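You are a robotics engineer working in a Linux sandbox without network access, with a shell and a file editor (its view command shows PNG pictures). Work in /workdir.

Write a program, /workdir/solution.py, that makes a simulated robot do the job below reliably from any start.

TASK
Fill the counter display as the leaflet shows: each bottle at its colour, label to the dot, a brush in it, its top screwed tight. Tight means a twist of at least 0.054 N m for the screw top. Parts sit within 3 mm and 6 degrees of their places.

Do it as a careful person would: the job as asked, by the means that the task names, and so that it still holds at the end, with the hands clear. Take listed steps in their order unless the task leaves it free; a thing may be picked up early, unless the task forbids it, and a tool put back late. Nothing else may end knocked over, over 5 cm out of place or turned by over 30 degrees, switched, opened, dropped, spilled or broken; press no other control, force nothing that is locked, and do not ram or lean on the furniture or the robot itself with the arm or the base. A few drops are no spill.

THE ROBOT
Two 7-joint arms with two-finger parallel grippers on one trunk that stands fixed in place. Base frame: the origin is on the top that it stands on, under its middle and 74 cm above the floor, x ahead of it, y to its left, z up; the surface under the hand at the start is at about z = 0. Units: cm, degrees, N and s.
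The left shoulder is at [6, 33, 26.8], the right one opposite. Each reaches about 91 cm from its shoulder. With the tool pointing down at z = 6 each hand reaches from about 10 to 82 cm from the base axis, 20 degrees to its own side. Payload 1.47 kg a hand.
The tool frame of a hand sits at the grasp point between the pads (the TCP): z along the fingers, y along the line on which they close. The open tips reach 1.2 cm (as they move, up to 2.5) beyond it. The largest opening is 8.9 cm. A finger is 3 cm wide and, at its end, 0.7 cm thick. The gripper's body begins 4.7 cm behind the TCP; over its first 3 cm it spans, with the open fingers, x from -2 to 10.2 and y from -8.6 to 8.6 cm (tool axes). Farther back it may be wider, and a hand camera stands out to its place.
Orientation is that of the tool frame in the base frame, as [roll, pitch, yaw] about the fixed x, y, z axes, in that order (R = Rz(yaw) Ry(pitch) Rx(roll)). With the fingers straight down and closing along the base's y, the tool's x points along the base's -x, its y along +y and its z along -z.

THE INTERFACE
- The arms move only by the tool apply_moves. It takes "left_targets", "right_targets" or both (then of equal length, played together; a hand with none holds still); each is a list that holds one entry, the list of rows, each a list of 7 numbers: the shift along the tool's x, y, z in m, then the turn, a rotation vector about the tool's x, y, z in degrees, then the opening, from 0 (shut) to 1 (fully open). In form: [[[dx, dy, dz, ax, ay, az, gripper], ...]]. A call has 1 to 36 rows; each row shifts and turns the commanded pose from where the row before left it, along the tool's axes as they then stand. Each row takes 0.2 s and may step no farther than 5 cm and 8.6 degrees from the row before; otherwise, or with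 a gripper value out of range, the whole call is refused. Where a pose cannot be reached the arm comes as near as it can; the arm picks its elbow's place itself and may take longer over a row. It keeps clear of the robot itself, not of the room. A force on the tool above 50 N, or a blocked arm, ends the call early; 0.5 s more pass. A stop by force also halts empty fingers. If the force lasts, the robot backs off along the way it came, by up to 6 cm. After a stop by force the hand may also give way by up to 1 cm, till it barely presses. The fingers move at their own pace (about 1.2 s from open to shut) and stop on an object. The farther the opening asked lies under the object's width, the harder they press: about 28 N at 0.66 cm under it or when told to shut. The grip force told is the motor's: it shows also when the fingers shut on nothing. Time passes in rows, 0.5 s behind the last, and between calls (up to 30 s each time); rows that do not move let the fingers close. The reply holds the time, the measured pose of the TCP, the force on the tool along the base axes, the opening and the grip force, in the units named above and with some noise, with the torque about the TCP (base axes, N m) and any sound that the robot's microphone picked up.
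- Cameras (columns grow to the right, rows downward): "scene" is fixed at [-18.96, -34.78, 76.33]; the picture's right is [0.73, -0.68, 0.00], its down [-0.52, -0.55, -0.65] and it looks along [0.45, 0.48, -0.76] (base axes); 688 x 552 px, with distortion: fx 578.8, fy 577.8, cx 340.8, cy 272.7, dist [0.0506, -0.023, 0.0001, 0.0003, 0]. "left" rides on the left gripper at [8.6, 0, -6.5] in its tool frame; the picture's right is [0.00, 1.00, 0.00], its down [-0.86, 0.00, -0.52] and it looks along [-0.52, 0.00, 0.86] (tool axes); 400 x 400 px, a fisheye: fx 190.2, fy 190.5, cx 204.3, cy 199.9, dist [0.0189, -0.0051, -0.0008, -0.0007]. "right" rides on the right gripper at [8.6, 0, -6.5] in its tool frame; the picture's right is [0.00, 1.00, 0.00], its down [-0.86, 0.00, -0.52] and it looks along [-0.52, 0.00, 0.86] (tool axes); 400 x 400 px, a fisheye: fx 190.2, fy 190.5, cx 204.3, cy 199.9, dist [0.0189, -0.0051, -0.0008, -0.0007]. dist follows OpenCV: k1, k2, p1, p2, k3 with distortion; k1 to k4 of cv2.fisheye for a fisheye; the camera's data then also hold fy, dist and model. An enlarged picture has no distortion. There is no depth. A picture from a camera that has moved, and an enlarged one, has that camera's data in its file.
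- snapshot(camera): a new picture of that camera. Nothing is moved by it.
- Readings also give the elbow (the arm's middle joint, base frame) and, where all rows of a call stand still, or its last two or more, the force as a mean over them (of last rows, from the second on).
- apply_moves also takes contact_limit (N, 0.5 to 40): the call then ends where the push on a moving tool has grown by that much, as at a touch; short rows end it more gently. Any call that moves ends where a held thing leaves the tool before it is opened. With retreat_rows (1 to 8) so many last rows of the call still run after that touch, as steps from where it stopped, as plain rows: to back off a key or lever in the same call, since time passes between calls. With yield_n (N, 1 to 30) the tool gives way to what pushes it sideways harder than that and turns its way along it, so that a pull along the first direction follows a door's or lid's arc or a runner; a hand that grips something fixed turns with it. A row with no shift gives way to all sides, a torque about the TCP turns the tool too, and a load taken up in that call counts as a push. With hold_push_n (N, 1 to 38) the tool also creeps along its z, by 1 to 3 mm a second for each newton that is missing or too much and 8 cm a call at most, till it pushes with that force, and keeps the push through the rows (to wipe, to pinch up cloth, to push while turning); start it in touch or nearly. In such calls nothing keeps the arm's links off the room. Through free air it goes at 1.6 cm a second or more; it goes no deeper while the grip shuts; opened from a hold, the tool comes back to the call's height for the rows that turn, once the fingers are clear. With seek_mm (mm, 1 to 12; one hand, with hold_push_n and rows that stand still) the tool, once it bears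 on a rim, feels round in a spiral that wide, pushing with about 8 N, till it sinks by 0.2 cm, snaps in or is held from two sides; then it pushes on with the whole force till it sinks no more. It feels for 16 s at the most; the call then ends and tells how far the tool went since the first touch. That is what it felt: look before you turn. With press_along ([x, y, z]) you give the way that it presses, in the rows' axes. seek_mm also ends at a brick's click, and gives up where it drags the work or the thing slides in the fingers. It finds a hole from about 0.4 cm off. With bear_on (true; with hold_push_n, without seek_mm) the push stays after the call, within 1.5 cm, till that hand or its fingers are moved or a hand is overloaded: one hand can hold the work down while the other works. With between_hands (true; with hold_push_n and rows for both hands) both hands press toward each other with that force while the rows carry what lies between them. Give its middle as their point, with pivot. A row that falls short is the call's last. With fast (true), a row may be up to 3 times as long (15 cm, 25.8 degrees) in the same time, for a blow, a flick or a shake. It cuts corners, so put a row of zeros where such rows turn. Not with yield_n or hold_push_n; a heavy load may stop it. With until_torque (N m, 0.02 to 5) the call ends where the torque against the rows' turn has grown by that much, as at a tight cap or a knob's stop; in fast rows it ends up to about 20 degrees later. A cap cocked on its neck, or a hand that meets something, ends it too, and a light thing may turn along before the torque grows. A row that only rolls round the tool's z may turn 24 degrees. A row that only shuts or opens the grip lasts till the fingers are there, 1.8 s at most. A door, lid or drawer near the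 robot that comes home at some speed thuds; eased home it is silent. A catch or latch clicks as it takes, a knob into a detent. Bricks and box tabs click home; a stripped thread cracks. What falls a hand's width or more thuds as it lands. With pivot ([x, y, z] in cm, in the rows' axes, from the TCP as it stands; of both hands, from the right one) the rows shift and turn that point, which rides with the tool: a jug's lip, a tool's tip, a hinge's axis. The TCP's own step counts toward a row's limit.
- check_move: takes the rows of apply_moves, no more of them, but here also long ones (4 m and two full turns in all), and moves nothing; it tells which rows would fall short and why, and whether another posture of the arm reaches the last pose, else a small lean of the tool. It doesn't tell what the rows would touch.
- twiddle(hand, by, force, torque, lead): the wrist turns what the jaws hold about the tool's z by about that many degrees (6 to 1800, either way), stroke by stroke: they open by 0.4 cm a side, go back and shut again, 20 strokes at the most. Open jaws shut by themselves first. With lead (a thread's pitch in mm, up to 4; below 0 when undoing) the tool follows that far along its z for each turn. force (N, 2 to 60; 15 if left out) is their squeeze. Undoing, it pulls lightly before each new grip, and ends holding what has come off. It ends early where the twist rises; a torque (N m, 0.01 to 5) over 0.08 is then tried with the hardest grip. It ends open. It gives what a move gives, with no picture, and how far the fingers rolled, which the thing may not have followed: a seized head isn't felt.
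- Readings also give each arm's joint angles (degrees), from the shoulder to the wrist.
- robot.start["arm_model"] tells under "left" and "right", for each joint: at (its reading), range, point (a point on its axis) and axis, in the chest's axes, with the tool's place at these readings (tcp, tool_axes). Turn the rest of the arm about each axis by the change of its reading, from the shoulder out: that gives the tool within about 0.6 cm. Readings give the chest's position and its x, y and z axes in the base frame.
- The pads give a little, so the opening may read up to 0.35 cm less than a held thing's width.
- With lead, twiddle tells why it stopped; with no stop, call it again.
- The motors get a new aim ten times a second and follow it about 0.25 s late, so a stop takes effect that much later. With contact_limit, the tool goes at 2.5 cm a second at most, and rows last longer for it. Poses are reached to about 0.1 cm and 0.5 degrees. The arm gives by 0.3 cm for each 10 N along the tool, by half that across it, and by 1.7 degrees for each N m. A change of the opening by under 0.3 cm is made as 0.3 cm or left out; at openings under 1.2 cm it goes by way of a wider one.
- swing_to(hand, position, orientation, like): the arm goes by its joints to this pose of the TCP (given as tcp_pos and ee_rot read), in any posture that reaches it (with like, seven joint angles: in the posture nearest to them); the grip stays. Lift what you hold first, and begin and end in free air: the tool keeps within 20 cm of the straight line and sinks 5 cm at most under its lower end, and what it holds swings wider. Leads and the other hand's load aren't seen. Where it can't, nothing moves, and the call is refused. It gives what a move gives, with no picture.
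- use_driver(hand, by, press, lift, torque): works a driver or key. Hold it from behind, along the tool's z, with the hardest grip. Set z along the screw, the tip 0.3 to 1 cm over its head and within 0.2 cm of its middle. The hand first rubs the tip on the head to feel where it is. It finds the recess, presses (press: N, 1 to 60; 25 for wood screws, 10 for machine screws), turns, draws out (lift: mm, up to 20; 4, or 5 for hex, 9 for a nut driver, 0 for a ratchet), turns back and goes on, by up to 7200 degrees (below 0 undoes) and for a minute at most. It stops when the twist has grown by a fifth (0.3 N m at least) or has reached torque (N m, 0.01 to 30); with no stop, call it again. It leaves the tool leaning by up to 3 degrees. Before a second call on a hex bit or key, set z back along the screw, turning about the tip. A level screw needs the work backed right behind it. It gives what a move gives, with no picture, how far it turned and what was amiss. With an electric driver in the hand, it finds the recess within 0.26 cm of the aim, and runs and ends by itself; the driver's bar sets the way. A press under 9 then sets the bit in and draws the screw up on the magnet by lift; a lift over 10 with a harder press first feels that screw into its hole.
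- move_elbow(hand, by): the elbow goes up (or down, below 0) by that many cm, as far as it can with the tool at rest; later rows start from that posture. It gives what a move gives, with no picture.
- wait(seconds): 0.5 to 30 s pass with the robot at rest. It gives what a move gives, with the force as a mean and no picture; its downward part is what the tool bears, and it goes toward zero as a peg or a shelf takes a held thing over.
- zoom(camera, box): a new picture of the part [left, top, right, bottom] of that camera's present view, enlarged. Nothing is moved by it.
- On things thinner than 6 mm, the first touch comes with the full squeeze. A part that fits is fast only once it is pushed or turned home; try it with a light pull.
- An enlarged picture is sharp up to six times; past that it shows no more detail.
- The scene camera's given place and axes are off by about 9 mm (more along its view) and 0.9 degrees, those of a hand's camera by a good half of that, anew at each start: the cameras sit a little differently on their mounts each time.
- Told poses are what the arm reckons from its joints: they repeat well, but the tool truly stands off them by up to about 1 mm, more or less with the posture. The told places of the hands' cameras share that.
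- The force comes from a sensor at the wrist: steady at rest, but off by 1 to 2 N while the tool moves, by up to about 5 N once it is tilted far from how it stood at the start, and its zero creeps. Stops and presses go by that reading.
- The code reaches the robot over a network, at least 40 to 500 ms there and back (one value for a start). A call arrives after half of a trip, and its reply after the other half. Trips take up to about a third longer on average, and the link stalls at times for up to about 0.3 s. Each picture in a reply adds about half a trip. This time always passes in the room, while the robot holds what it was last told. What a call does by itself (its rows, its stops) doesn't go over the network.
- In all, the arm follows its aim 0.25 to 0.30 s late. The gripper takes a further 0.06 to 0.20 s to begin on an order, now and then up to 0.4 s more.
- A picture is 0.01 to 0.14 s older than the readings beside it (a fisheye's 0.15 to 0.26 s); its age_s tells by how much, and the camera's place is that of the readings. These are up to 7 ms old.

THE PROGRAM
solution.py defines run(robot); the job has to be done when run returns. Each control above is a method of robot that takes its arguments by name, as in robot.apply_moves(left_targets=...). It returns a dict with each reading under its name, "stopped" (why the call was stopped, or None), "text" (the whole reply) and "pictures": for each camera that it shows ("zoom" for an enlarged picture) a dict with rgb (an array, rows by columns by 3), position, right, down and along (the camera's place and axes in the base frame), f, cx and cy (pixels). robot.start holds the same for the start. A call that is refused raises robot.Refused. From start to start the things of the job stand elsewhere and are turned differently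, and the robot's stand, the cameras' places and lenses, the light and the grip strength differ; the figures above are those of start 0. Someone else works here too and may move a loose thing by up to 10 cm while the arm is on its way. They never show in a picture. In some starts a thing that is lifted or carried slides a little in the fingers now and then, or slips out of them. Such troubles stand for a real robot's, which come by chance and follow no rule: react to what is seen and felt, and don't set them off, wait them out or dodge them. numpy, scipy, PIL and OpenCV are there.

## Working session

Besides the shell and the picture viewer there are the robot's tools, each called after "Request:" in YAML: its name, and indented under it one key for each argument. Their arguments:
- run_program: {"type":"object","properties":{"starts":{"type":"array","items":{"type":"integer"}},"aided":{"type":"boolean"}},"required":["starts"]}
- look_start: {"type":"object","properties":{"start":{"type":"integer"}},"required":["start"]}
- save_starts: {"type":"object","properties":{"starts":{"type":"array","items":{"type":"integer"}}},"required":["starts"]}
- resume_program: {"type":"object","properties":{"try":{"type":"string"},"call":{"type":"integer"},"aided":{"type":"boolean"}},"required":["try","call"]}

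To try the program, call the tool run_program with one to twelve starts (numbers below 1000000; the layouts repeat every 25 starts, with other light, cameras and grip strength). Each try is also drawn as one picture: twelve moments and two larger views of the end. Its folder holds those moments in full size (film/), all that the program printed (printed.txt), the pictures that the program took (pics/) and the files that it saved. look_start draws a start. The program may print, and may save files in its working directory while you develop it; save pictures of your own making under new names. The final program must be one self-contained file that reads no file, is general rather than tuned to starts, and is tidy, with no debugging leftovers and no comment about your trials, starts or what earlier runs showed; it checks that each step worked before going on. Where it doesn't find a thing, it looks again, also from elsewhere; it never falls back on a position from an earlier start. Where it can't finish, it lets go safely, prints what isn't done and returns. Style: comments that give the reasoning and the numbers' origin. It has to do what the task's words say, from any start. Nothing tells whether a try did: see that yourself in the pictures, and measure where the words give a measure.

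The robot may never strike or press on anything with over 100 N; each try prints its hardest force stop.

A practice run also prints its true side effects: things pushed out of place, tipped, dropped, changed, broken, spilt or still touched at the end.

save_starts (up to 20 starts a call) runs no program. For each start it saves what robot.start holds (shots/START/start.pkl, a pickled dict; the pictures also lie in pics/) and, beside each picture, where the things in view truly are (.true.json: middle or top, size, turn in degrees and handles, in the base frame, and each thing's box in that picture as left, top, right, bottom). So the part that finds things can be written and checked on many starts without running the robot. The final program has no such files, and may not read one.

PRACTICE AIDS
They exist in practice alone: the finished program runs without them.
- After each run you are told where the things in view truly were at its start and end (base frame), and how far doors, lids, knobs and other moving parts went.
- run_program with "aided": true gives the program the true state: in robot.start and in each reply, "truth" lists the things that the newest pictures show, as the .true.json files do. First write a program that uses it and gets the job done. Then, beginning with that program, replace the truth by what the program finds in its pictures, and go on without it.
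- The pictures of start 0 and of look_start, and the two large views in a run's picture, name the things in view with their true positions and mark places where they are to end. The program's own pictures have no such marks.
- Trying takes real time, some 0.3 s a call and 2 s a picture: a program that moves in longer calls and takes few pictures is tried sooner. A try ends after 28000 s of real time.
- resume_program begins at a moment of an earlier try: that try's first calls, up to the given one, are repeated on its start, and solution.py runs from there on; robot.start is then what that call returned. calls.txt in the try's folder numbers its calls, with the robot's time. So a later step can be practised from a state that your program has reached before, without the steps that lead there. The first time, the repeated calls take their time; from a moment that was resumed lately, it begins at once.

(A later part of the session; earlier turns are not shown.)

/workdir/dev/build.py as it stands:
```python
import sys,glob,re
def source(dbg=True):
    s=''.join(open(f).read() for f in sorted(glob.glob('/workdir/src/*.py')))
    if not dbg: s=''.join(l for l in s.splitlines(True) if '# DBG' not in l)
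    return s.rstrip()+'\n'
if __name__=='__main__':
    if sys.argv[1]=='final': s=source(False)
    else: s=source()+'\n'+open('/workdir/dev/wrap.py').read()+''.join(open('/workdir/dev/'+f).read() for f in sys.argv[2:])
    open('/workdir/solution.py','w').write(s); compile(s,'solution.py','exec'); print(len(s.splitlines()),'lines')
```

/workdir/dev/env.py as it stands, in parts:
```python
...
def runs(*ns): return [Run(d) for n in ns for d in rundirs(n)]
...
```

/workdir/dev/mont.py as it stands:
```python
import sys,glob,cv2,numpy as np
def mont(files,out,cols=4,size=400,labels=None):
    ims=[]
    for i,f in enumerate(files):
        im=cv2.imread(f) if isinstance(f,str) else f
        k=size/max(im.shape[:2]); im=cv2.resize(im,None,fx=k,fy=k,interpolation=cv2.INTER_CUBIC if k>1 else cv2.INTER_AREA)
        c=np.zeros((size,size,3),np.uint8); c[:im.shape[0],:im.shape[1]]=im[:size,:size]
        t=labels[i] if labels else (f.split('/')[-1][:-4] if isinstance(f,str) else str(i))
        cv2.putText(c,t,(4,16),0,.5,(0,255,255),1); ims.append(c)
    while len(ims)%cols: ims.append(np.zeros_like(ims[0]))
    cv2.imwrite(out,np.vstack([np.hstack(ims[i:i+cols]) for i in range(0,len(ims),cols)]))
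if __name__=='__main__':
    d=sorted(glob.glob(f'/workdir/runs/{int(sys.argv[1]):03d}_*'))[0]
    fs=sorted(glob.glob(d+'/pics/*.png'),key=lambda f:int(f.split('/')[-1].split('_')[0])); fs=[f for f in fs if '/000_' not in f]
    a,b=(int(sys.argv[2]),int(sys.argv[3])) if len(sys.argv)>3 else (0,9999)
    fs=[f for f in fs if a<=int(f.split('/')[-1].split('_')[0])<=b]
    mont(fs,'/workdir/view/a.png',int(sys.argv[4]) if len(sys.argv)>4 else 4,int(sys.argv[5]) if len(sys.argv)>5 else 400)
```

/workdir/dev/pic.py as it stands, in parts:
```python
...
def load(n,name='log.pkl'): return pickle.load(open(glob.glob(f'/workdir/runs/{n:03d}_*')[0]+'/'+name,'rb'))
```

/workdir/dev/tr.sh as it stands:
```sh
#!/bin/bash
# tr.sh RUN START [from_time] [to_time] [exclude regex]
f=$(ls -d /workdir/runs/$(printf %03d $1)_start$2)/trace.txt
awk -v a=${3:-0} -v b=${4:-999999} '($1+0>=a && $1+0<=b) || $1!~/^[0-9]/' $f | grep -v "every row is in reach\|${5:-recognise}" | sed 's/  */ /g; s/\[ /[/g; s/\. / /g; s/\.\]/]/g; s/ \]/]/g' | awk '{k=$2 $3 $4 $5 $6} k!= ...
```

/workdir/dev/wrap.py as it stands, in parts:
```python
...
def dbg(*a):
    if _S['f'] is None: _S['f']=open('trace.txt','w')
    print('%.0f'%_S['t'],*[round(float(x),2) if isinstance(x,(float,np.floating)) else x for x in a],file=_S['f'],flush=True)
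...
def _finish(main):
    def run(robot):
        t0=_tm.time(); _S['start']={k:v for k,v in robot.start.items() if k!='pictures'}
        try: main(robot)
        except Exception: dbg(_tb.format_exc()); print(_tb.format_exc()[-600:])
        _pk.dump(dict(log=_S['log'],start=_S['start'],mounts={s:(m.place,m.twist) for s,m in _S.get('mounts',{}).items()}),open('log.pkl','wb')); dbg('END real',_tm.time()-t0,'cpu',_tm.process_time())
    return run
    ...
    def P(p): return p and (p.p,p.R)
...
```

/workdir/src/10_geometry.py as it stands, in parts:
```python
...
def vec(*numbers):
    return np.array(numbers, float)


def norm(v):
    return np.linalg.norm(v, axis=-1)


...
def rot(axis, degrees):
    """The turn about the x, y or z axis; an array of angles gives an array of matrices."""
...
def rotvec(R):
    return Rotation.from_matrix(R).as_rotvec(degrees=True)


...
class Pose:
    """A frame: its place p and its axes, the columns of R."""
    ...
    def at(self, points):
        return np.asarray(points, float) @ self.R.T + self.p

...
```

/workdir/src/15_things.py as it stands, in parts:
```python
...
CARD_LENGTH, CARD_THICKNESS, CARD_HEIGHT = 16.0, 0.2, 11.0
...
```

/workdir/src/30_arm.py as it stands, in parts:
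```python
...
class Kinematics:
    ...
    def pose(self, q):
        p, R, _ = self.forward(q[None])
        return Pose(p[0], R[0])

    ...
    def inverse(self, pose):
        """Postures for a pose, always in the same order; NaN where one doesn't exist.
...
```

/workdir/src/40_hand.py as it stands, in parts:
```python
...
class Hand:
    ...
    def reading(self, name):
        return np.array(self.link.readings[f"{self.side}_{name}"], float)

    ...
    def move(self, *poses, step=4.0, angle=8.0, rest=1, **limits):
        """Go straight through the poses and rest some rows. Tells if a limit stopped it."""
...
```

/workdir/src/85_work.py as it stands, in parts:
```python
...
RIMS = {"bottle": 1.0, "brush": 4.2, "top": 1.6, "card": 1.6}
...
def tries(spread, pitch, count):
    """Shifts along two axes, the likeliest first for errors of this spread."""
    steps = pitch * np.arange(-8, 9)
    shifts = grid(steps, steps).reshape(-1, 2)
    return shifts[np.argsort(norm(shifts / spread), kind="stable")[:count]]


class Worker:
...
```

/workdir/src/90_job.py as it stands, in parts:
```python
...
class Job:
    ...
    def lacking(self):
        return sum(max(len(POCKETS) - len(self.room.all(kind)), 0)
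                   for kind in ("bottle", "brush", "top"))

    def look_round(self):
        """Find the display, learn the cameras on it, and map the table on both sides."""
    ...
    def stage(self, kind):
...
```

```bash
cd /workdir; ls shots | head -30; ls shots/0 shots/0/pics; python3 -c "
import json,glob
f=sorted(glob.glob('shots/0/pics/*scene*.true.json'))[0]
d=json.load(open(f)); 
print(type(d))
for t in (d if isinstance(d,list) else d.get('things',d)): print(str(t)[:220])
" | awk '!s[$2 $3]++'; dev/tr.sh 22 14 900 | grep -i "card\|corner\|wall\|level" | head -30
```

```text
0
1
10
11
12
13
14
15
16
17
18
19
2
20
21
22
23
24
3
4
5
6
7
8
9
shots/0:
pics
start.pkl

shots/0/pics:
000_left.json
000_left.png
000_left.true.json
000_right.json
000_right.png
000_right.true.json
000_scene.json
000_scene.png
000_scene.true.json
<class 'dict'>
{'name': 'counter display', 'centre': [27.2, 20.8, 1.1], 'size': [32.0, 10.0, 2.2], 'yaw': -135.0, 'tilt': 0, 'foot_top_z': [0.0, 2.2], 'box': [285, 191, 352, 329]}
{'name': 'square bottle', 'centre': [25.1, 67.2, 2.5], 'size': [2.8, 2.8, 4.9], 'yaw': -108.0, 'tilt': 0, 'foot_top_z': [0.0, 4.9]}
{'name': 'bottle brush insert', 'centre': [19.5, -2.2, 3.4], 'size': [1.2, 1.2, 5.2], 'yaw': -57.0, 'tilt': 0, 'foot_top_z': [0.8, 6.0], 'box': [380, 335, 388, 345]}
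{'name': 'header card', 'centre': [37.8, -7.2, 6.1], 'size': [16.0, 0.2, 11.0], 'yaw': -87.0, 'tilt': 1, 'foot_top_z': [0.6, 11.6], 'box': [444, 243, 541, 336]}
{'name': 'screw top', 'centre': [13.1, 43.3, 1.7], 'size': [1.9, 1.9, 3.4], 'yaw': -76.0, 'tilt': 0, 'foot_top_z': [0.0, 3.4]}
900 corner 0.0 0.12 [0.6 -0.1 0.8] [0.01 0.03 0.01]
905 corner -0.07 -0.31 [0.2 -0.1 0.2] [0.04 0.03 0.01]
907 wall [0 0.2 0.1] [-0.03 -0.02 0.01]
909 level stopped in row 6 (left hand): the force on the tool changed by as much as was asked; the commanded pose now lies on the row's line, as far a
912 wall [-4.9 -0.8 2.5] [-0.08 0.37 0]
913 level stopped in row 5 (left hand): the force on the tool changed by as much as was asked; the commanded pose now lies on the row's line, as far a
916 wall [-7.6 -2.1 3.7] [-0.15 0.56 -0.05]
920 TROUBLE the card doesn't go down into the slot
929 corner 0.0 -0.27 [0.5 -0.4 0.1] [-0.05 -0.03 0.01]
930 wall [-0.7 -2.1 0.1] [-0.17 0.11 0.04]
932 level stopped in row 7 (left hand): the force on the tool changed by as much as was asked; the commanded pose now lies on the row's line, as far a
935 wall [-4.6 -1.4 2.6] [-0.15 0.36 0]
940 wall [-7.2 -2.1 4.2] [-0.16 0.58 0.01]
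942 level stopped in row 5 (left hand): the force on the tool changed by as much as was asked; the commanded pose now lies on the row's line, as far a
944 TROUBLE the card doesn't go down into the slot
953 corner 0.0 -0.3 [0.1 -0.3 0.3] [0.03 -0.01 0.01]
954 wall [-0.6 -0.3 0.3] [-0.02 0.06 0]
958 level None [0.3 -1.1 0.9] [-0.13 -0.04 0.01] [0.2 -0.3 -0.15]
960 card down 0.32 [0.1 0 1] [-0.03 0.04 0.01]
963 wall [-5 -1.1 2.5] [-0.12 0.4 0]
965 level stopped in row 5 (left hand): the force on the tool changed by as much as was asked; the commanded pose now lies on the row's line, as far a
968 wall [-9.6 -1.5 5.7] [-0.1 0.64 0.01]
972 TROUBLE the card doesn't go down into the slot
980 corner 0.0 0.17 [0.4 0 0.5] [0 0.01 0.01]
984 corner -0.07 0.18 [0.2 -0.1 0.8] [0.03 -0.02 0.02]
988 corner 0.07 0.18 [-0.1 -0.1 0.9] [0.04 -0.01 0.01]
992 corner -0.14 0.19 [0 -0.3 0.7] [0.07 -0.02 0.01]
996 corner 0.14 0.18 [0 0 0.8] [0.02 -0.02 0.02]
1000 corner -0.21 0.21 [-0.1 0 1.2] [0.02 0.01 0.02]
1004 corner 0.21 0.18 [0.3 0 0.8] [0.03 0.01 0.02]
```

```bash
cd /workdir; cat > dev/c1.py <<'EOF'

def slot_probe(self, hand, place):
    grasp = hand.hold.inverse()
    for end in (1, -1):
        def tool(lean, inset, across, depth):
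            corner = vec(end * CARD_LENGTH / 2, 0, 0)
            goal = corner + (-end * inset, across, RIMS["card"] - depth)
            return place @ Pose(goal, rot("y", end * lean)) @ Pose(-corner) @ grasp
        def state(tag):
            card = place.inverse() @ hand.pose @ hand.hold
            c = card.at(vec(end * 8, 0, 0))
            f = (hand.reading("wrist_force") - f0) @ place.R; t = (hand.reading("ft_torque") - t0) @ place.R
            dbg(tag, 'inset %.2f across %.2f depth %.2f' % (8 - end * c[0], c[1], 1.6 - c[2]), rotvec(card.R), f.round(1), t)
            return f
        hand.move(tool(8, 1.0, 0, -5), rest=0)
        hand.move(tool(8, 1.0, 0, -0.5), rest=3)
        f0, t0 = hand.reading("wrist_force"), hand.reading("ft_torque")
        for _, across in tries((0.01, 1.0), 0.07, 9):
            hand.move(tool(8, 1.0, across, -0.5), rest=0)
            hand.move(tool(8, 1.0, across, 0.5), step=0.08, contact_limit=1.5, rest=3)
            state('corner %.2f' % across)
            if hand.pose.p[2] - tool(8, 1.0, across, 0.5).p[2] < 0.15: break
        mid = []
        for s in (1, -1):
            for k in range(1, 12):
                hand.move(tool(8, 1.0, across + s * 0.04 * k, 0.5), rest=3)
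                if abs(state('across %.2f' % (across + s * 0.04 * k))[1]) > 1.2: break
            mid.append(across + s * 0.04 * k)
            hand.move(tool(8, 1.0, across, 0.5), rest=1)
        across = np.mean(mid)
        for k in range(0, 20):
            hand.move(tool(8, 0.4 - 0.05 * k, across, 0.5), rest=3)
            if abs(state('along %.2f' % (0.4 - 0.05 * k))[0]) > 2.0: break
        hand.move(tool(8, 1.0, across, 0.5), rest=1)
        for k in range(0, 14):
            hand.move(tool(8, 1.0, across, 0.8 + 0.1 * k), rest=3)
            if abs(state('down %.2f' % (0.8 + 0.1 * k))[2]) > 2.0: break
        hand.move(tool(8, 1.0, across, -5), rest=0)
    raise SystemError
Worker.slot_in = slot_probe
def main(robot):
    job = Job(robot)
    job.lacking = lambda: 0 if 0 else Job.lacking(job)
    job.look_round()
    try: job.stage("card")
    except SystemError: pass
run = _finish(main)
EOF
python3 dev/build.py dev c1.py
```

```text
2251 lines
```

Request:
run_program:
  starts: [9,14,2]
  aided: true

```text
start 9: the program ran to its end; ended at 421 s after 255 calls; force stops 0; side effects: bt header is still touched; picture: runs/023_start9/film.png
truly, at the start (base frame, cm): counter display middle [26.6, 13.7, 1.1], turned -175.0 degrees; square bottle middle [9.0, 47.4, 2.5], turned -142.0 degrees; bottle brush insert middle [17.9, -3.4, 3.4], turned -98.0 degrees; square bottle middle [8.8, -16.9, 2.5], turned 126.0 degrees; bottle brush insert middle [17.4, -6.9, 3.4], turned -98.0 degrees; square bottle middle [26.7, 54.5, 2.5], turned 155.0 degrees; bottle brush insert middle [16.9, -10.4, 3.4], turned -98.0 degrees; square bottle middle [16.1, 43.0, 2.5], turned -147.0 degrees; bottle brush insert middle [21.9, -4.0, 3.4],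 turned -98.0 degrees; square bottle middle [37.5, 58.7, 2.5], turned -118.0 degrees; bottle brush insert middle [21.4, -7.5, 3.4], turned -98.0 degrees; square bottle middle [28.9, -23.4, 2.5], turned -4.0 degrees; bottle brush insert middle [20.9, -10.9, 3.4], turned -98.0 degrees; header card middle [37.7, -7.7, 6.1], turned -109.0 degrees; screw top middle [2.5, 21.8, 1.0], turned -158.0 degrees; screw top middle [34.9, 40.0, 1.0], turned -151.0 degrees
truly, at the end (base frame, cm): counter display middle [26.6, 13.7, 1.1], turned -176.0 degrees; square bottle middle [9.0, 47.4, 2.5], turned -142.0 degrees; bottle brush insert middle [17.9, -3.4, 3.4], turned -98.0 degrees; square bottle middle [8.8, -16.9, 2.5], turned 126.0 degrees; bottle brush insert middle [17.4, -6.9, 3.4], turned -98.0 degrees; square bottle middle [26.7, 54.5, 2.5], turned 155.0 degrees; bottle brush insert middle [16.9, -10.4, 3.4], turned -98.0 degrees; square bottle middle [16.1, 43.0, 2.5], turned -147.0 degrees; bottle brush insert middle [21.9, -4.0, 3.4], turned -98.0 degrees; square bottle middle [37.5, 58.7, 2.5], turned -118.0 degrees; bottle brush insert middle [21.4, -7.5, 3.4], turned -98.0 degrees; square bottle middle [28.9, -23.4, 2.5], turned -4.0 degrees; bottle brush insert middle [20.9, -10.9, 3.4], turned -98.0 degrees; header card middle [26.9, 9.6, 13.7], turned -176.0 degrees; screw top middle [2.5, 21.8, 1.0], turned -158.0 degrees; screw top middle [34.9, 40.0, 1.0], turned -151.0 degrees

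start 14: the program ran to its end; ended at 361 s after 259 calls; force stops 0; side effects: bt header is still touched; picture: runs/023_start14/film.png
truly, at the start (base frame, cm): counter display middle [22.1, 13.4, 1.1], turned 9.0 degrees; square bottle middle [5.6, 62.4, 2.5], turned 84.0 degrees; bottle brush insert middle [22.6, 1.3, 3.4], turned -98.0 degrees; square bottle middle [12.3, -8.2, 2.5], turned -147.0 degrees; bottle brush insert middle [22.1, -2.1, 3.4], turned -98.0 degrees; square bottle middle [25.2, 55.0, 2.5], turned -147.0 degrees; bottle brush insert middle [21.6, -5.6, 3.4], turned -98.0 degrees; square bottle middle [9.4, 50.6, 2.5], turned 23.0 degrees; bottle brush insert middle [26.5, 0.8, 3.4], turned -98.0 degrees; square bottle middle [33.6, 60.5, 2.5], turned 178.0 degrees; bottle brush insert middle [26.0, -2.7, 3.4], turned -98.0 degrees; square bottle middle [25.1, -15.5, 2.5], turned -5.0 degrees; bottle brush insert middle [25.5, -6.2, 3.4], turned -98.0 degrees; header card middle [34.9, -9.4, 6.1], turned -104.0 degrees; screw top middle [31.9, 28.6, 1.0], turned 99.0 degrees; screw top middle [21.3, 41.3, 1.0], turned 96.0 degrees
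truly, at the end (base frame, cm): counter display middle [22.0, 13.5, 1.1], turned 9.0 degrees; square bottle middle [5.6, 62.4, 2.5], turned 84.0 degrees; bottle brush insert middle [22.6, 1.3, 3.4], turned -98.0 degrees; square bottle middle [12.3, -8.2, 2.5], turned -147.0 degrees; bottle brush insert middle [22.1, -2.1, 3.4], turned -98.0 degrees; square bottle middle [25.2, 55.0, 2.5], turned -147.0 degrees; bottle brush insert middle [21.6, -5.6, 3.4], turned -98.0 degrees; square bottle middle [9.4, 50.6, 2.5], turned 23.0 degrees; bottle brush insert middle [26.5, 0.8, 3.4], turned -98.0 degrees; square bottle middle [33.6, 60.5, 2.5], turned 178.0 degrees; bottle brush insert middle [26.0, -2.7, 3.4], turned -98.0 degrees; square bottle middle [25.1, -15.5, 2.5], turned -5.0 degrees; bottle brush insert middle [25.5, -6.2, 3.4], turned -98.0 degrees; header card middle [21.4, 17.5, 13.7], turned 9.0 degrees; screw top middle [31.9, 28.6, 1.0], turned 99.0 degrees; screw top middle [21.3, 41.3, 1.0], turned 96.0 degrees

start 2: the program ran to its end; ended at 328 s after 258 calls; force stops 0; side effects: bt header is still touched; picture: runs/023_start2/film.png
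truly, at the start (base frame, cm): counter display middle [24.6, -21.0, 1.1], turned -89.0 degrees; square bottle middle [15.9, 20.7, 2.5], turned 162.0 degrees; bottle brush insert middle [14.4, -43.1, 3.4], turned -76.0 degrees; square bottle middle [7.1, -52.6, 2.5], turned -124.0 degrees; bottle brush insert middle [15.2, -46.5, 3.4], turned -76.0 degrees; square bottle middle [26.2, 15.1, 2.5], turned -7.0 degrees; bottle brush insert middle [16.0, -49.9, 3.4], turned -76.0 degrees; square bottle middle [11.6, 2.9, 2.5], turned -1.0 degrees; bottle brush insert middle [18.2, -42.1, 3.4], turned -76.0 degrees; square bottle middle [38.6, 12.0, 2.5], turned -97.0 degrees; bottle brush insert middle [19.1, -45.5, 3.4], turned -76.0 degrees; square bottle middle [27.5, -63.3, 2.5], turned -164.0 degrees; bottle brush insert middle [19.9, -48.9, 3.4], turned -76.0 degrees; header card middle [37.1, -44.3, 6.1], turned -86.0 degrees; screw top middle [19.5, 6.4, 1.0], turned 143.0 degrees; screw top middle [29.0, -0.7, 1.0], turned -50.0 degrees
truly, at the end (base frame, cm): counter display middle [24.5, -21.1, 1.1], turned -89.0 degrees; square bottle middle [15.9, 20.7, 2.5], turned 162.0 degrees; bottle brush insert middle [14.4, -43.1, 3.4], turned -76.0 degrees; square bottle middle [7.1, -52.6, 2.5], turned -124.0 degrees; bottle brush insert middle [15.2, -46.5, 3.4], turned -76.0 degrees; square bottle middle [26.2, 15.1, 2.5], turned -7.0 degrees; bottle brush insert middle [16.0, -49.9, 3.4], turned -76.0 degrees; square bottle middle [11.6, 2.9, 2.5], turned -1.0 degrees; bottle brush insert middle [18.2, -42.1, 3.4], turned -76.0 degrees; square bottle middle [38.6, 12.0, 2.5], turned -97.0 degrees; bottle brush insert middle [19.1, -45.5, 3.4], turned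 -76.0 degrees; square bottle middle [27.5, -63.3, 2.5], turned -164.0 degrees; bottle brush insert middle [19.9, -48.9, 3.4], turned -76.0 degrees; header card middle [28.7, -21.5, 13.8], turned -90.0 degrees; screw top middle [5.5, -10.0, 1.0], turned -164.0 degrees; screw top middle [19.5, 6.4, 1.0], turned 143.0 degrees
```

```bash
cd /workdir; for s in 9 14; do echo == $s; grep -A200 "TAKE" runs/023_start$s/trace.txt | grep -v TEXT | sed 's/  */ /g; s/\[ /[/g; s/inset/i/; s/across \(.*\) across/A \1 a/; s/depth/d/' | cut -c1-110 | head -75; done
```

```text
== 9
255 TAKE card 0 [37.65 -7.78 6.1 ] left 1.25 lean 0.03 [52. 11. -0. 111. 0. 58. -57.]
262 confirm card 0.98 [-0.11 -0.14 0. ] 0.1 0.9
269 gripped card left 0.16 [0.03 0.02 -0.08]
271 INSERT 0.66 [49. -30. -0. 147. -0. 63. -127.]
275 dots [1, 2, 3, 4] [0.02 -0.05 0. ] 0.03
284 corner 0.00 i 1.06 across -0.00 d 0.10 [0.01 8.2 -0.19] [0.1 -0.4 -0.1] [0.07 0.01 -0.01]
290 corner -0.07 i 1.00 across -0.04 d 0.43 [-0.12 7.8 0.32] [-0.1 -0.2 -0.1] [0.03 0.01 0. ]
292 A -0.03 i 1.00 a -0.04 d 0.43 [-0.12 7.8 0.32] [-0.2 -0.3 0.1] [0.04 -0.01 0. ]
293 A 0.01 i 1.05 a -0.03 d 0.51 [0.01 8.3 -0.19] [-0.6 -0.8 0.2] [-0.06 0.01 -0.01]
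295 A 0.05 i 1.01 a 0.03 d 0.53 [0.12 8.2 -0.29] [-1.3 -1.9 0. ] [-0.17 0.09 -0.05]
298 A -0.11 i 1.03 a -0.09 d 0.53 [0.12 8.1 -0.29] [-0.1 0.1 -0.3] [-0.01 0.01 0. ]
300 A -0.15 i 0.95 a -0.10 d 0.52 [0.08 8.1 0.21] [0. 0.1 -0.5] [-0.03 0.02 0.01]
302 A -0.19 i 1.01 a -0.15 d 0.54 [0.18 8.1 0.2 ] [-0.1 0.1 -0.2] [0.05 -0. 0.01]
304 A -0.23 i 0.97 a -0.19 d 0.51 [0.11 7.8 -0.19] [-0.5 0.8 -0.4] [0.1 0.07 0.06]
305 A -0.27 i 0.98 a -0.21 d 0.42 [0.1 7.8 0.01] [0.3 1.1 0.1] [0.14 -0.07 0.07]
307 A -0.31 i 1.00 a -0.26 d 0.43 [0.19 8. 0.1 ] [-0.4 1.8 -0.2] [0.27 -0.01 0.1 ]
310 along 0.40 i 0.41 across -0.16 d 0.49 [-0.09 7.9 -0.08] [0.2 0.2 0. ] [0.03 0.02 0.02]
312 along 0.35 i 0.26 across -0.16 d 0.50 [-0.19 7.9 -0.17] [-0.1 -0.2 -0.1] [0.02 -0. 0. ]
314 along 0.30 i 0.26 across -0.15 d 0.50 [-0.19 7.9 -0.17] [0.2 -0.2 -0.2] [0.02 0.04 0. ]
316 along 0.25 i 0.37 across -0.06 d 0.53 [0.07 8.4 0.41] [-0.1 0.1 0. ] [-0.03 -0.01 0.01]
317 along 0.20 i 0.23 across -0.20 d 0.48 [-0.09 8. -0.08] [-0.7 0.5 -0.1] [0.07 0. 0.03]
319 along 0.15 i 0.08 across -0.17 d 0.48 [-0.09 7.9 -0.18] [0.1 -0.1 -0.3] [0.06 0.03 0.01]
321 along 0.10 i 0.08 across -0.17 d 0.48 [-0.09 7.9 -0.18] [0.1 -0. -0.2] [0.04 0.03 0.01]
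323 along 0.05 i 0.08 across -0.17 d 0.48 [-0.09 7.9 -0.18] [0. 0. -0.3] [0.04 0.02 0. ]
324 along 0.00 i 0.09 across -0.11 d 0.57 [0.07 8.4 0.41] [-0.2 -0.2 -0.4] [0.02 -0. 0. ]
326 along -0.05 i -0.04 across -0.12 d 0.51 [-0.09 7.9 -0.18] [-0.2 0. -0.3] [-0. -0.02 0. ]
328 along -0.10 i -0.13 across -0.17 d 0.43 [-0.09 7.9 -0.08] [-0.2 0.1 -0.5] [0.03 0.01 0.01]
330 along -0.15 i -0.13 across -0.17 d 0.53 [-0.09 7.9 -0.08] [-0.1 0.2 -0.3] [0.02 0.01 0.02]
332 along -0.20 i -0.20 across -0.05 d 0.50 [0.07 8.4 0.41] [-0.1 -0.6 -0.5] [0.04 0.08 -0.01]
333 along -0.25 i -0.21 across -0.06 d 0.46 [0.31 8.1 -0.11] [-1.9 -0.3 -0.2] [0.05 0.21 0. ]
335 along -0.30 i -0.21 across -0.06 d 0.48 [0.41 8.1 -0.11] [-2.8 -0.4 1.1] [0.07 0.23 0. ]
338 down 0.80 i 1.01 across -0.11 d 0.79 [0.1 8.1 0.01] [0.2 -0.3 -0.4] [0.02 0.04 0. ]
340 down 0.90 i 1.02 across -0.14 d 0.92 [0.1 8.1 0.01] [0.1 0.1 -0.3] [-0.03 0.04 0.01]
342 down 1.00 i 1.03 across -0.12 d 1.02 [0.1 8.1 0.01] [0.1 0.1 0. ] [-0.03 0.04 0.01]
344 down 1.10 i 0.98 across -0.05 d 1.16 [-0. 8.1 0.01] [0.1 -0.4 -0.2] [0.01 -0. 0.01]
345 down 1.20 i 0.93 across -0.15 d 1.18 [-0.1 7.6 0.02] [-0.2 -0.5 -0.6] [0.1 0.01 0. ]
347 down 1.30 i 0.93 across -0.16 d 1.18 [-0.1 7.6 0.02] [-0.3 -0.2 -0.6] [0.08 0.01 0.02]
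349 down 1.40 i 1.04 across -0.18 d 1.47 [-0.2 8.3 0.03] [0.4 0.5 -0.4] [0.05 0.06 0.03]
351 down 1.50 i 1.04 across -0.17 d 1.47 [-0.2 8.3 0.03] [0.5 0.4 -0.6] [0.05 0.07 0.02]
353 down 1.60 i 1.02 across -0.12 d 1.47 [0.1 8. 0.01] [-1.6 -0.6 2.6] [0. 0.02 -0.01]
361 corner 0.00 i 1.06 across 0.01 d 0.02 [-0.01 -8.1 -0.09] [0.2 -0.2 0.4] [0.02 0.04 0. ]
365 corner -0.07 i 0.97 across -0.04 d 0.00 [-0.01 -8. -0.09] [-0.4 -0.1 0.7] [0.02 -0.01 0. ]
369 corner 0.07 i 0.97 across 0.05 d -0.01 [-0.01 -8. -0.09] [0.2 0.1 0.5] [-0. 0.07 -0.01]
374 corner -0.14 i 1.09 across -0.15 d 0.45 [-0.01 -8.1 -0.09] [-0.2 0. 0. ] [-0. -0.02 0. ]
376 A -0.10 i 1.00 a -0.15 d 0.45 [0.03 -8.1 0.41] [-0.1 0. 0.1] [-0.01 -0.02 -0.01]
378 A -0.06 i 1.03 a -0.10 d 0.45 [-0.1 -8.1 0.01] [0.2 -0.4 0.3] [-0.04 0.03 0.02]
380 A -0.02 i 0.94 a -0.03 d 0.51 [0. -7.8 0.01] [0.7 -1.1 -0.1] [-0.05 -0.04 0.02]
381 A 0.02 i 0.92 a -0.01 d 0.47 [-0.09 -7.5 0.11] [-0.5 -1.6 0.2] [-0.16 0.06 0.04]
385 A -0.18 i 1.09 a -0.16 d 0.46 [-0.09 -8.2 0.11] [-0. -0.3 -0.1] [0.03 -0. 0. ]
386 A -0.22 i 1.04 a -0.22 d 0.49 [0. -8.2 0.01] [0.4 0.3 0.2] [0.11 0.01 -0.03]
388 A -0.26 i 1.01 a -0.20 d 0.57 [0. -8.1 0.01] [-0.4 0.2 0.2] [0.09 0.04 -0.03]
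390 A -0.30 i 1.07 a -0.24 d 0.50 [0.29 -8.2 -0.06] [-0.2 1.6 -0.5] [0.18 0.03 -0.06]
393 along 0.40 i 0.34 across -0.19 d 0.48 [-0.2 -7.9 -0. ] [0.2 -0. -0.1] [0. 0.04 0. ]
395 along 0.35 i 0.34 across -0.19 d 0.49 [-0.2 -7.9 -0. ] [0.2 0.1 0. ] [-0.01 0.04 0. ]
397 along 0.30 i 0.31 across -0.09 d 0.54 [0.2 -8.2 0.03] [-0.1 -0.2 -0.1] [-0.02 -0.02 0.01]
398 along 0.25 i 0.31 across -0.09 d 0.54 [0.2 -8.2 0.03] [-0. -0.3 0.1] [-0.02 0. 0.01]
400 along 0.20 i 0.24 across -0.21 d 0.51 [-0.2 -8. -0. ] [1. 0.2 -0.1] [0.04 -0.03 -0.01]
402 along 0.15 i 0.23 across -0.13 d 0.48 [0. -8. 0.01] [2.6 -0.6 0.6] [-0.05 -0.2 0.04]
405 down 0.80 i 0.96 across -0.19 d 0.76 [-0.2 -8. -0. ] [0.4 -0.2 0. ] [0.04 0.05 0.01]
407 down 0.90 i 0.95 across -0.18 d 0.89 [-0.1 -8. 0.01] [-0.1 -0.3 -0.3] [0.07 -0.03 0. ]
409 down 1.00 i 1.02 across -0.12 d 1.00 [-0.2 -8. -0. ] [0.2 -0.1 0.1] [0.02 0.03 0.01]
410 down 1.10 i 0.90 across -0.10 d 1.08 [0.49 -7.8 -0.05] [-0. -0.4 -0.3] [0.02 -0. 0.02]
412 down 1.20 i 1.13 across -0.07 d 1.25 [0.19 -8.3 -0.07] [0.2 -0.4 0. ] [0.05 0.03 0.01]
414 down 1.30 i 1.00 across -0.11 d 1.34 [-0.2 -8. -0. ] [0.2 -0.2 -0.3] [0.04 0.03 0.01]
416 down 1.40 i 0.95 across -0.20 d 1.42 [-0.2 -8. -0. ] [0.3 -0.2 0.4] [0.09 0.02 0. ]
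418 down 1.50 i 0.95 across -0.20 d 1.42 [-0.2 -8. -0. ] [0.3 -0.1 0.6] [0.07 0.04 0.01]
420 down 1.60 i 0.99 across -0.10 d 1.39 [0.11 -7.7 0.12] [-0.1 -1.3 3.8] [-0.1 0.23 0.08]
421 END real 161.98 cpu 15.76
== 14
234 TAKE card 0 [34.79 -9.43 6.1 ] left 1.16 lean 0.03 [56. 11. -0. 112. 0. 58. -48.]
239 confirm card 0.98 [-0.14 -0.12 0. ] 0.1 0.91
245 gripped card left 0.15 [-0.01 -0.06 -0.06]
246 INSERT 0.77 [45. -55. 0. 161. 0. 74. 54.]
250 dots [1, 2, 3, 4] [0.05 0.04 0. ] -0.11
258 corner 0.00 i 1.03 across -0.11 d 0.39 [-0.19 8. -0.13] [0.1 0.6 0. ] [-0.07 0.03 0.01]
260 A 0.04 i 0.99 a -0.01 d 0.49 [-0.19 8. -0.13] [0.1 0.3 0.1] [-0.04 0.03 0. ]
261 A 0.08 i 0.99 a -0.01 d 0.49 [-0.19 8. -0.13] [0. 0.2 0.1] [-0.03 0.01 0.01]
263 A 0.12 i 0.99 a 0.05 d 0.47 [-0.08 8. -0.24] [0.3 -1. 0.4] [-0.2 -0.06 -0.04]
264 A 0.16 i 1.00 a 0.12 d 0.49 [-0. 8.1 0.06] [0.3 -1.7 0.6] [-0.31 -0.04 -0.06]
267 A -0.04 i 1.07 a 0.01 d 0.50 [0.19 8.1 0.14] [-0. 0.5 0.3] [-0.07 0.01 0.01]
269 A -0.08 i 1.06 a -0.01 d 0.50 [0.09 8.1 0.15] [0.1 0.5 0.4] [-0.06 0.02 0.01]
270 A -0.12 i 0.89 a -0.09 d 0.48 [-0.1 7.7 0.06] [-0.1 0.6 0.5] [-0.08 -0.02 0.01]
272 A -0.16 i 1.04 a -0.12 d 0.58 [0.12 8.3 -0.25] [0.2 1.4 0.4] [0.05 -0.08 0.07]
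274 along 0.40 i 0.39 across -0.01 d 0.51 [-0.12 7.8 0.26] [-0.2 0.2 0.3] [-0.03 -0.02 0.01]
276 along 0.35 i 0.42 across -0.00 d 0.57 [0.08 8.2 0.25] [0. 0.3 0.2] [-0.04 0.01 0.01]
277 along 0.30 i 0.36 across -0.02 d 0.51 [0.01 8. -0.14] [0.2 0.4 0.2] [-0.05 0.02 0. ]
279 along 0.25 i 0.19 across -0.01 d 0.51 [-0.09 7.9 -0.14] [0. 0.3 0.2] [-0.08 -0.01 0. ]
280 along 0.20 i 0.21 across -0.01 d 0.52 [-0.09 8. -0.14] [0. 0.3 0.2] [-0.09 0. 0. ]
282 along 0.15 i 0.14 across -0.05 d 0.53 [-0.09 8. -0.14] [-0.2 0.6 0.3] [-0.08 -0.03 0.01]
283 along 0.10 i 0.14 across -0.05 d 0.53 [-0.09 8. -0.14] [-0.1 0.6 0.3] [-0.08 -0.02 0.01]
285 along 0.05 i -0.01 across -0.00 d 0.41 [-0.09 8. -0.14] [0.1 0.6 0.2] [-0.11 0.01 0.01]
286 along 0.00 i -0.03 across 0.08 d 0.53 [0.37 8.1 0.33] [0.3 -0. 0.4] [-0.15 -0.06 -0.03]
288 along -0.05 i -0.03 across 0.05 d 0.54 [0.28 8.1 0.24] [-0.2 0.2 0.2] [-0.1 -0. -0.01]
289 along -0.10 i -0.05 across 0.05 d 0.46 [0.09 8.1 0.15] [-0.2 0.1 0. ] [-0.16 -0.04 -0.01]
291 along -0.15 i -0.05 across 0.05 d 0.46 [0.09 8.1 0.15] [-0.2 -0.1 0.2] [-0.15 -0.04 -0.01]
292 along -0.20 i -0.07 across 0.02 d 0.50 [-0.1 8.1 0.06] [-2.7 0.2 1.5] [-0.07 0.22 0. ]
295 down 0.80 i 0.90 across 0.00 d 0.85 [0.01 7.8 -0.14] [0. 0.2 0.3] [-0.06 -0.01 0.01]
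296 down 0.90 i 0.90 across 0.00 d 0.85 [0.01 7.8 -0.14] [-0.1 0.5 0.6] [-0.06 -0.02 0.01]
298 down 1.00 i 1.00 across 0.02 d 1.01 [-0.02 8.1 0.26] [0.1 -0. 0.7] [-0.12 -0.02 -0.02]
299 down 1.10 i 1.01 across -0.07 d 1.12 [0.02 8.1 -0.24] [-0.1 0.4 0.6] [-0.11 -0.01 0.02]
301 down 1.20 i 1.01 across -0.05 d 1.24 [0.02 8.1 -0.24] [-0.2 0.1 0.6] [-0.08 -0.05 0.01]
302 down 1.30 i 1.02 across 0.01 d 1.25 [-0.02 8.1 0.26] [-0.1 0.5 0.2] [-0.08 -0.02 0.01]
304 down 1.40 i 1.05 across 0.03 d 1.36 [-0.02 8.1 0.26] [-0.1 0.1 0.5] [-0.07 -0.03 -0.01]
305 down 1.50 i 1.05 across 0.01 d 1.49 [-0.2 8.2 -0.03] [-1.9 -0.6 2.2] [-0.1 0.08 0.12]
313 corner 0.00 i 0.98 across -0.10 d 0.01 [-0.3 -8. 0.04] [-0.1 0. 0.2] [0.01 -0. -0.01]
317 corner -0.07 i 1.06 across -0.05 d 0.57 [0.1 -8.2 -0.04] [-0.4 -0. -0.4] [-0.01 -0.05 0. ]
319 A -0.03 i 1.06 a -0.05 d 0.57 [0.1 -8.2 -0.04] [-0.2 -0.1 -0.3] [0. -0.04 0. ]
320 A 0.01 i 1.00 a 0.03 d 0.52 [0. -7.9 0.06] [0. -0.4 0.1] [-0.06 -0.06 0.03]
322 A 0.05 i 1.00 a 0.03 d 0.52 [0. -7.9 0.06] [-0.1 -0.4 0. ] [-0.08 -0.04 0.03]
323 A 0.09 i 0.99 a 0.05 d 0.43 [-0.09 -7.9 0.15] [0.1 -1.2 -0.4] [-0.12 -0.06 0.06]
326 A -0.11 i 1.04 a -0.11 d 0.57 [0. -8.3 0.06] [-0.3 0.6 -0.2] [-0.01 -0.02 -0.02]
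327 A -0.15 i 1.05 a -0.11 d 0.56 [0. -8.3 0.06] [-0.3 0.6 -0.1] [-0.01 -0.03 -0.02]
329 A -0.19 i 0.93 a -0.16 d 0.42 [0.1 -7.8 -0.04] [0.2 1.2 0.1] [0.08 -0.08 -0.05]
330 A -0.23 i 0.91 a -0.16 d 0.41 [0.1 -7.7 -0.04] [-0.1 1.1 0.2] [0.07 -0.06 -0.04]
332 A -0.27 i 1.00 a -0.17 d 0.55 [0.28 -7.9 -0.22] [-1.1 2. 0.6] [0.22 0.05 -0.06]
335 along 0.40 i 0.43 across -0.16 d 0.49 [-0.19 -7.9 0.14] [-0. 0.4 0.1] [0.07 -0.01 -0.02]
336 along 0.35 i 0.34 across -0.12 d 0.49 [-0.09 -7.9 0.15] [-0.4 0.3 0.1] [0.07 0.02 -0.02]
338 along 0.30 i 0.34 across -0.12 d 0.49 [-0.09 -7.9 0.15] [-0.3 0.4 0.2] [0.06 0.02 -0.02]
339 along 0.25 i 0.25 across -0.10 d 0.52 [-0.12 -8. -0.35] [-0.3 0. -0.2] [0.01 -0.03 0. ]
341 along 0.20 i 0.15 across -0.07 d 0.49 [0.2 -8.1 0.07] [-0.5 -0.1 0. ] [0.01 -0.07 0. ]
342 along 0.15 i 0.15 across -0.07 d 0.49 [0.2 -8.1 0.07] [-0.6 -0.1 0.1] [0.01 -0.08 -0.01]
344 along 0.10 i 0.15 across -0.07 d 0.49 [0.2 -8.1 0.07] [-0.4 -0.1 0.1] [0.02 -0.05 0. ]
345 along 0.05 i 0.13 across -0.09 d 0.47 [-0.1 -8.2 0.05] [1.5 0.3 0.5] [0.05 -0.2 -0.02]
347 along 0.00 i 0.10 across -0.14 d 0.51 [-0.1 -8.4 -0.05] [3.1 0.6 2.1] [0.13 -0.32 -0.06]
349 down 0.80 i 0.92 across -0.09 d 0.82 [-0.2 -7.9 0.04] [-0.1 -0.1 0. ] [0.04 -0.03 0. ]
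351 down 0.90 i 1.04 across -0.09 d 0.93 [-0.1 -7.9 0.05] [-0.4 0.6 -0.3] [0.04 -0.01 0. ]
352 down 1.00 i 1.05 across -0.10 d 0.92 [-0.1 -7.9 0.05] [-0.4 0.6 -0.3] [0.06 -0.03 0. ]
354 down 1.10 i 0.97 across -0.05 d 1.18 [0.3 -8.1 0.08] [-0.5 -0. -0.1] [0. -0.06 0. ]
355 down 1.20 i 0.97 across -0.05 d 1.18 [0.3 -8.1 0.08] [-0.4 0.1 0. ] [-0.01 -0.05 0. ]
357 down 1.30 i 0.92 across -0.03 d 1.29 [-0.03 -7.8 -0.44] [-0.3 0.7 0.3] [0.05 -0.01 0.01]
358 down 1.40 i 1.00 across -0.09 d 1.38 [0.1 -7.8 0.06] [-0.4 0.4 0. ] [0.07 -0.03 0.02]
360 down 1.50 i 1.00 across -0.09 d 1.37 [0.1 -7.7 0.06] [0.3 0.5 2.5] [0.08 0.02 0.02]
361 END real 149.97 cpu 14.6
```

```bash
cd /workdir; grep -A200 "TAKE" runs/023_start2/trace.txt | grep "corner\|along -\|along 0.[01]" | sed 's/  */ /g; s/\[ /[/g' | cut -c1-110 | tail -22; cat > dev/u6.py <<'EOF'
from env import *
N={'bottle':'square bottle','brush':'bottle brush insert','top':'screw top','card':'header card'}
H={'bottle':2.45,'brush':2.6,'top':1.7,'card':5.5}
for r in runs(*map(int,sys.argv[1:])):
    out=[]
    for i,e in enumerate(r.log):
        if e['load'] and e['tag'] in('take','carry'):
            k,p,R=e['load']; tool=Pose(*e['tool']); P=tool@Pose(p,R); c=P.at((0,0,H[k]))
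            T=[t for t in e['truth'] or [] if t['name']==N[k]]
            t=min(T,key=lambda t:norm(vec(*t['centre'])-c),default=None)
            if t is None: continue
            d=(vec(*t['centre'])-c)@tool.R; tilt=np.degrees(np.arccos(min(1,P.R[2,2])))
            if np.abs(d).max()>0.17 or abs(tilt-t['tilt'])>1.5: out.append('%d#%d %s %s %s tilt %d/%d w%.2f'%(e['t'],i,k,e['tag'],d,t['tilt'],tilt,e['w']))
    print(r.n,sum(1 for e in r.log if e['load'] and e['tag']=='carry'),'carries'); print('\n'.join('   '+o for o in out))
EOF
cd dev; python3 u6.py 22
```

```text
218 corner 0.00 inset 1.06 across 0.09 depth -0.05 [0. 8.1 -0.06] [0.4 -0.1 0.4] [-0.02 0.04 0. ]
223 corner -0.07 inset 1.01 across -0.11 depth 0.57 [0. 8.1 -0.06] [0.3 -0. -0.2] [0. 0.04 0. ]
263 corner 0.00 inset 0.98 across -0.07 depth 0.08 [-0.19 -7.8 0.13] [-0.1 0.1 0.3] [-0.01 -0.03 0. ]
267 corner -0.07 inset 0.97 across -0.05 depth 0.06 [0.2 -8. 0.06] [-0.2 0.2 0.3] [-0.03 -0.01 0. ]
270 corner 0.07 inset 1.03 across 0.04 depth 0.06 [0.2 -8. 0.06] [0. 0.1 0.3] [0. 0. -0.01]
275 corner -0.14 inset 1.05 across -0.18 depth 0.56 [-0.32 -8.1 -0.28] [-0.1 0.2 0. ] [-0.01 -0.02 0. ]
296 along 0.15 inset 0.21 across -0.17 depth 0.52 [-0.3 -8. -0.08] [-0.1 0.2 0. ] [-0.01 -0.02 0. ]
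297 along 0.10 inset 0.10 across -0.11 depth 0.54 [-0.3 -8. -0.08] [-0.3 -0.1 0. ] [0.02 -0.04 0. ]
298 along 0.05 inset 0.00 across -0.08 depth 0.52 [0.39 -7.8 -0.13] [0.1 -0.1 -0.1] [0.02 -0. 0.01]
300 along 0.00 inset 0.02 across -0.14 depth 0.48 [0.23 -8.2 0.46] [0.1 0.1 -0.3] [-0.02 0. 0. ]
301 along -0.05 inset -0.01 across -0.16 depth 0.47 [-0.3 -8. -0.08] [0. 0.1 -0.3] [-0.01 -0.01 0. ]
303 along -0.10 inset -0.11 across -0.09 depth 0.47 [-0.3 -8. -0.08] [-0.3 0.1 -0.5] [-0.01 -0.06 0. ]
304 along -0.15 inset -0.13 across -0.09 depth 0.51 [0.19 -8.2 -0.14] [-0.3 0. -0.3] [-0. -0.05 0. ]
306 along -0.20 inset -0.13 across -0.09 depth 0.52 [0.19 -8.2 -0.14] [-0.2 0. -0.1] [-0. -0.04 0. ]
307 along -0.25 inset -0.34 across -0.15 depth 0.41 [0.03 -7.5 0.44] [-0.2 0.1 -0.1] [-0.02 -0.05 -0.01]
309 along -0.30 inset -0.32 across -0.19 depth 0.48 [-0.2 -7.9 -0.07] [-0.1 0.5 -0.1] [0.02 -0.01 -0.02]
310 along -0.35 inset -0.34 across -0.16 depth 0.51 [-0.3 -8.1 -0.08] [1.2 -0. 0.3] [-0.01 -0.13 0. ]
312 along -0.40 inset -0.33 across -0.07 depth 0.53 [0.3 -8.1 -0.03] [0.4 -0.4 -0.2] [-0.03 -0.1 0.01]
313 along -0.45 inset -0.33 across -0.08 depth 0.54 [0.2 -8.3 -0.04] [2.7 -0. 0.5] [-0.02 -0.32 0. ]
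0 8 carries
   213#54 bottle take [-0.06 -0.01  0.2 ] tilt 0/0 w2.80
   219#55 bottle carry [-0.06 -0.03  0.28] tilt 0/0 w2.80
   2536#407 brush take [ 0.04 -0.08 -0.03] tilt 2/0 w1.20
   2539#408 brush carry [-0.01 -0.18 -0.01] tilt 3/0 w1.20
   2566#411 brush take [-0.06 -0.16 -0.02] tilt 2/0 w1.20
   2569#412 brush carry [-0.02 -0.18 -0.06] tilt 3/0 w1.20
   2618#419 top take [ 0.01 -5.82  7.7 ] tilt 90/0 w1.89
3 14 carries
   297#56 bottle carry [-0.02  0.05  0.26] tilt 1/0 w2.79
   987#126 top take [ 2.82 11.01  6.97] tilt 0/0 w1.87
   995#127 top carry [-12.75 -32.37  12.48] tilt 0/0 w1.87
9 14 carries
   557#83 bottle take [0.31 0.   0.04] tilt 0/0 w2.80
   565#84 bottle carry [ 0.34  0.02 -0.03] tilt 0/0 w2.80
   712#95 brush take [ 0.03 -0.1  -0.01] tilt 2/0 w1.20
   718#96 brush carry [ 0.06 -0.02 -0.  ] tilt 2/0 w1.20
   757#100 brush carry [ 0.   -0.08 -0.01] tilt 2/0 w1.20
   1176#127 card take [-0.2  -0.04 -0.13] tilt 0/0 w0.16
   1180#128 card carry [-0.18  0.03  0.03] tilt 0/0 w0.16
   1212#130 card carry [-0.22  0.01 -0.01] tilt 0/0 w0.16
14 18 carries
   495#90 bottle carry [-0.33  0.07  0.25] tilt 0/0 w2.80
   660#103 brush take [-0.09 -0.14 -0.  ] tilt 2/0 w1.20
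   663#104 brush carry [-0.03 -0.12  0.05] tilt 2/0 w1.20
   790#119 brush take [ 0.04 -0.06  0.01] tilt 2/0 w1.20
   794#120 brush carry [-0.   -0.12  0.04] tilt 2/0 w1.20
   862#130 card take [-0.18 -0.04 -0.03] tilt 0/0 w0.15
```

```bash
cd /workdir/dev; cat > u7.py <<'EOF'
from env import *
R={r.n:r for r in runs(22)}
L=[(14,89),(14,90),(3,55),(3,56),(9,83),(9,84),(3,126),(3,127),(14,103),(14,104),(9,127),(9,128)]
mont([R[s].files[i] for s,i in L],'/workdir/view/a.png',6,230,['%d #%d %s'%(s,i,R[s].log[i]['tag']) for s,i in L])
EOF
python3 u7.py; ./tr.sh 22 9 535 600 | head -20; ./tr.sh 22 14 470 520 | head
```

```text
535 TEXT apply_moves ["left hand out of reach, approached as far as the arm can: row 1 (row 1: the arm would meet the robot's body; short by 2.0 cm an
535 TROUBLE the left hand fell short by 2.2 cm
543 confirm bottle 0.83 [-0.01 -0.04 0] 0.32 0.82
543 marks bottle [2.48 nan nan nan]
543 TAKE bottle 2 [26.71 54.47 1.85] left 1.54 lean 0.03 [-46 -23 -0 161 -0 42 19]
548 confirm bottle 0.79 [-0.09 -0.2 0] 0.03 0.87
556 gripped bottle left 2.8 [0.01 -0.01 0.04]
558 INSERT 1.37 [40 -24 -0 159 -0 45 134]
566 dots [1, 2, 3, 4] [0.02 0.06 0] 0.01
571 feel bottle 0.0 0.0 1.0 [-0.03 0.01 -1] [-0.4 1.2 1.3]
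574 feel bottle -0.09 0.0 1.0 [-0.01 0.02 -1] [-0.3 1.5 1.6]
577 feel bottle 0.09 0.0 0.99 [0.03 -0.03 -0.99] [-0.6 1.2 1.3]
580 feel bottle 0.0 -0.09 0.99 [-0.04 -0 -0.99] [-0.6 1 1.4]
583 feel bottle 0.0 0.09 0.99 [0.02 0.03 -0.99] [-0.9 1.3 1.9]
586 feel bottle -0.18 0.0 0.97 [-0.05 0 -0.97] [-0.6 0.9 1.3]
590 feel bottle 0.18 0.0 0.03 [-0.05 0.05 -0.03] [-0.4 0.4 1.8]
474 gripped bottle left 2.8 [0.01 0.03 -0.01]
475 INSERT 1.53 [46 -33 0 165 0 48 -125]
480 REFUSED swing_to it found no way there; nothing moved [-33.25 -45.57 -26.07 158.28 80.9 -6.99 -4.51] [-21.9, -45.2, -42.9, 156.4, 108.7, -33.6, -6
480 TROUBLE there is no free way for the left arm
480 INSERT 2.08 [9 -41 40 164 31 54 -149]
487 TROUBLE there is no free way for the left arm
487 INSERT 2.22 [83 -41 -40 164 -31 54 -101]
496 dots [2, 3] [-0.09 0 0] 0.01
499 feel bottle 0.0 0.0 1.23 [0.03 -0.02 -1.23] [-0.7 0.2 1.5]
502 feel bottle -0.09 0.0 1.23 [-0.05 0.02 -1.23] [-1 0.1 1.8]
```

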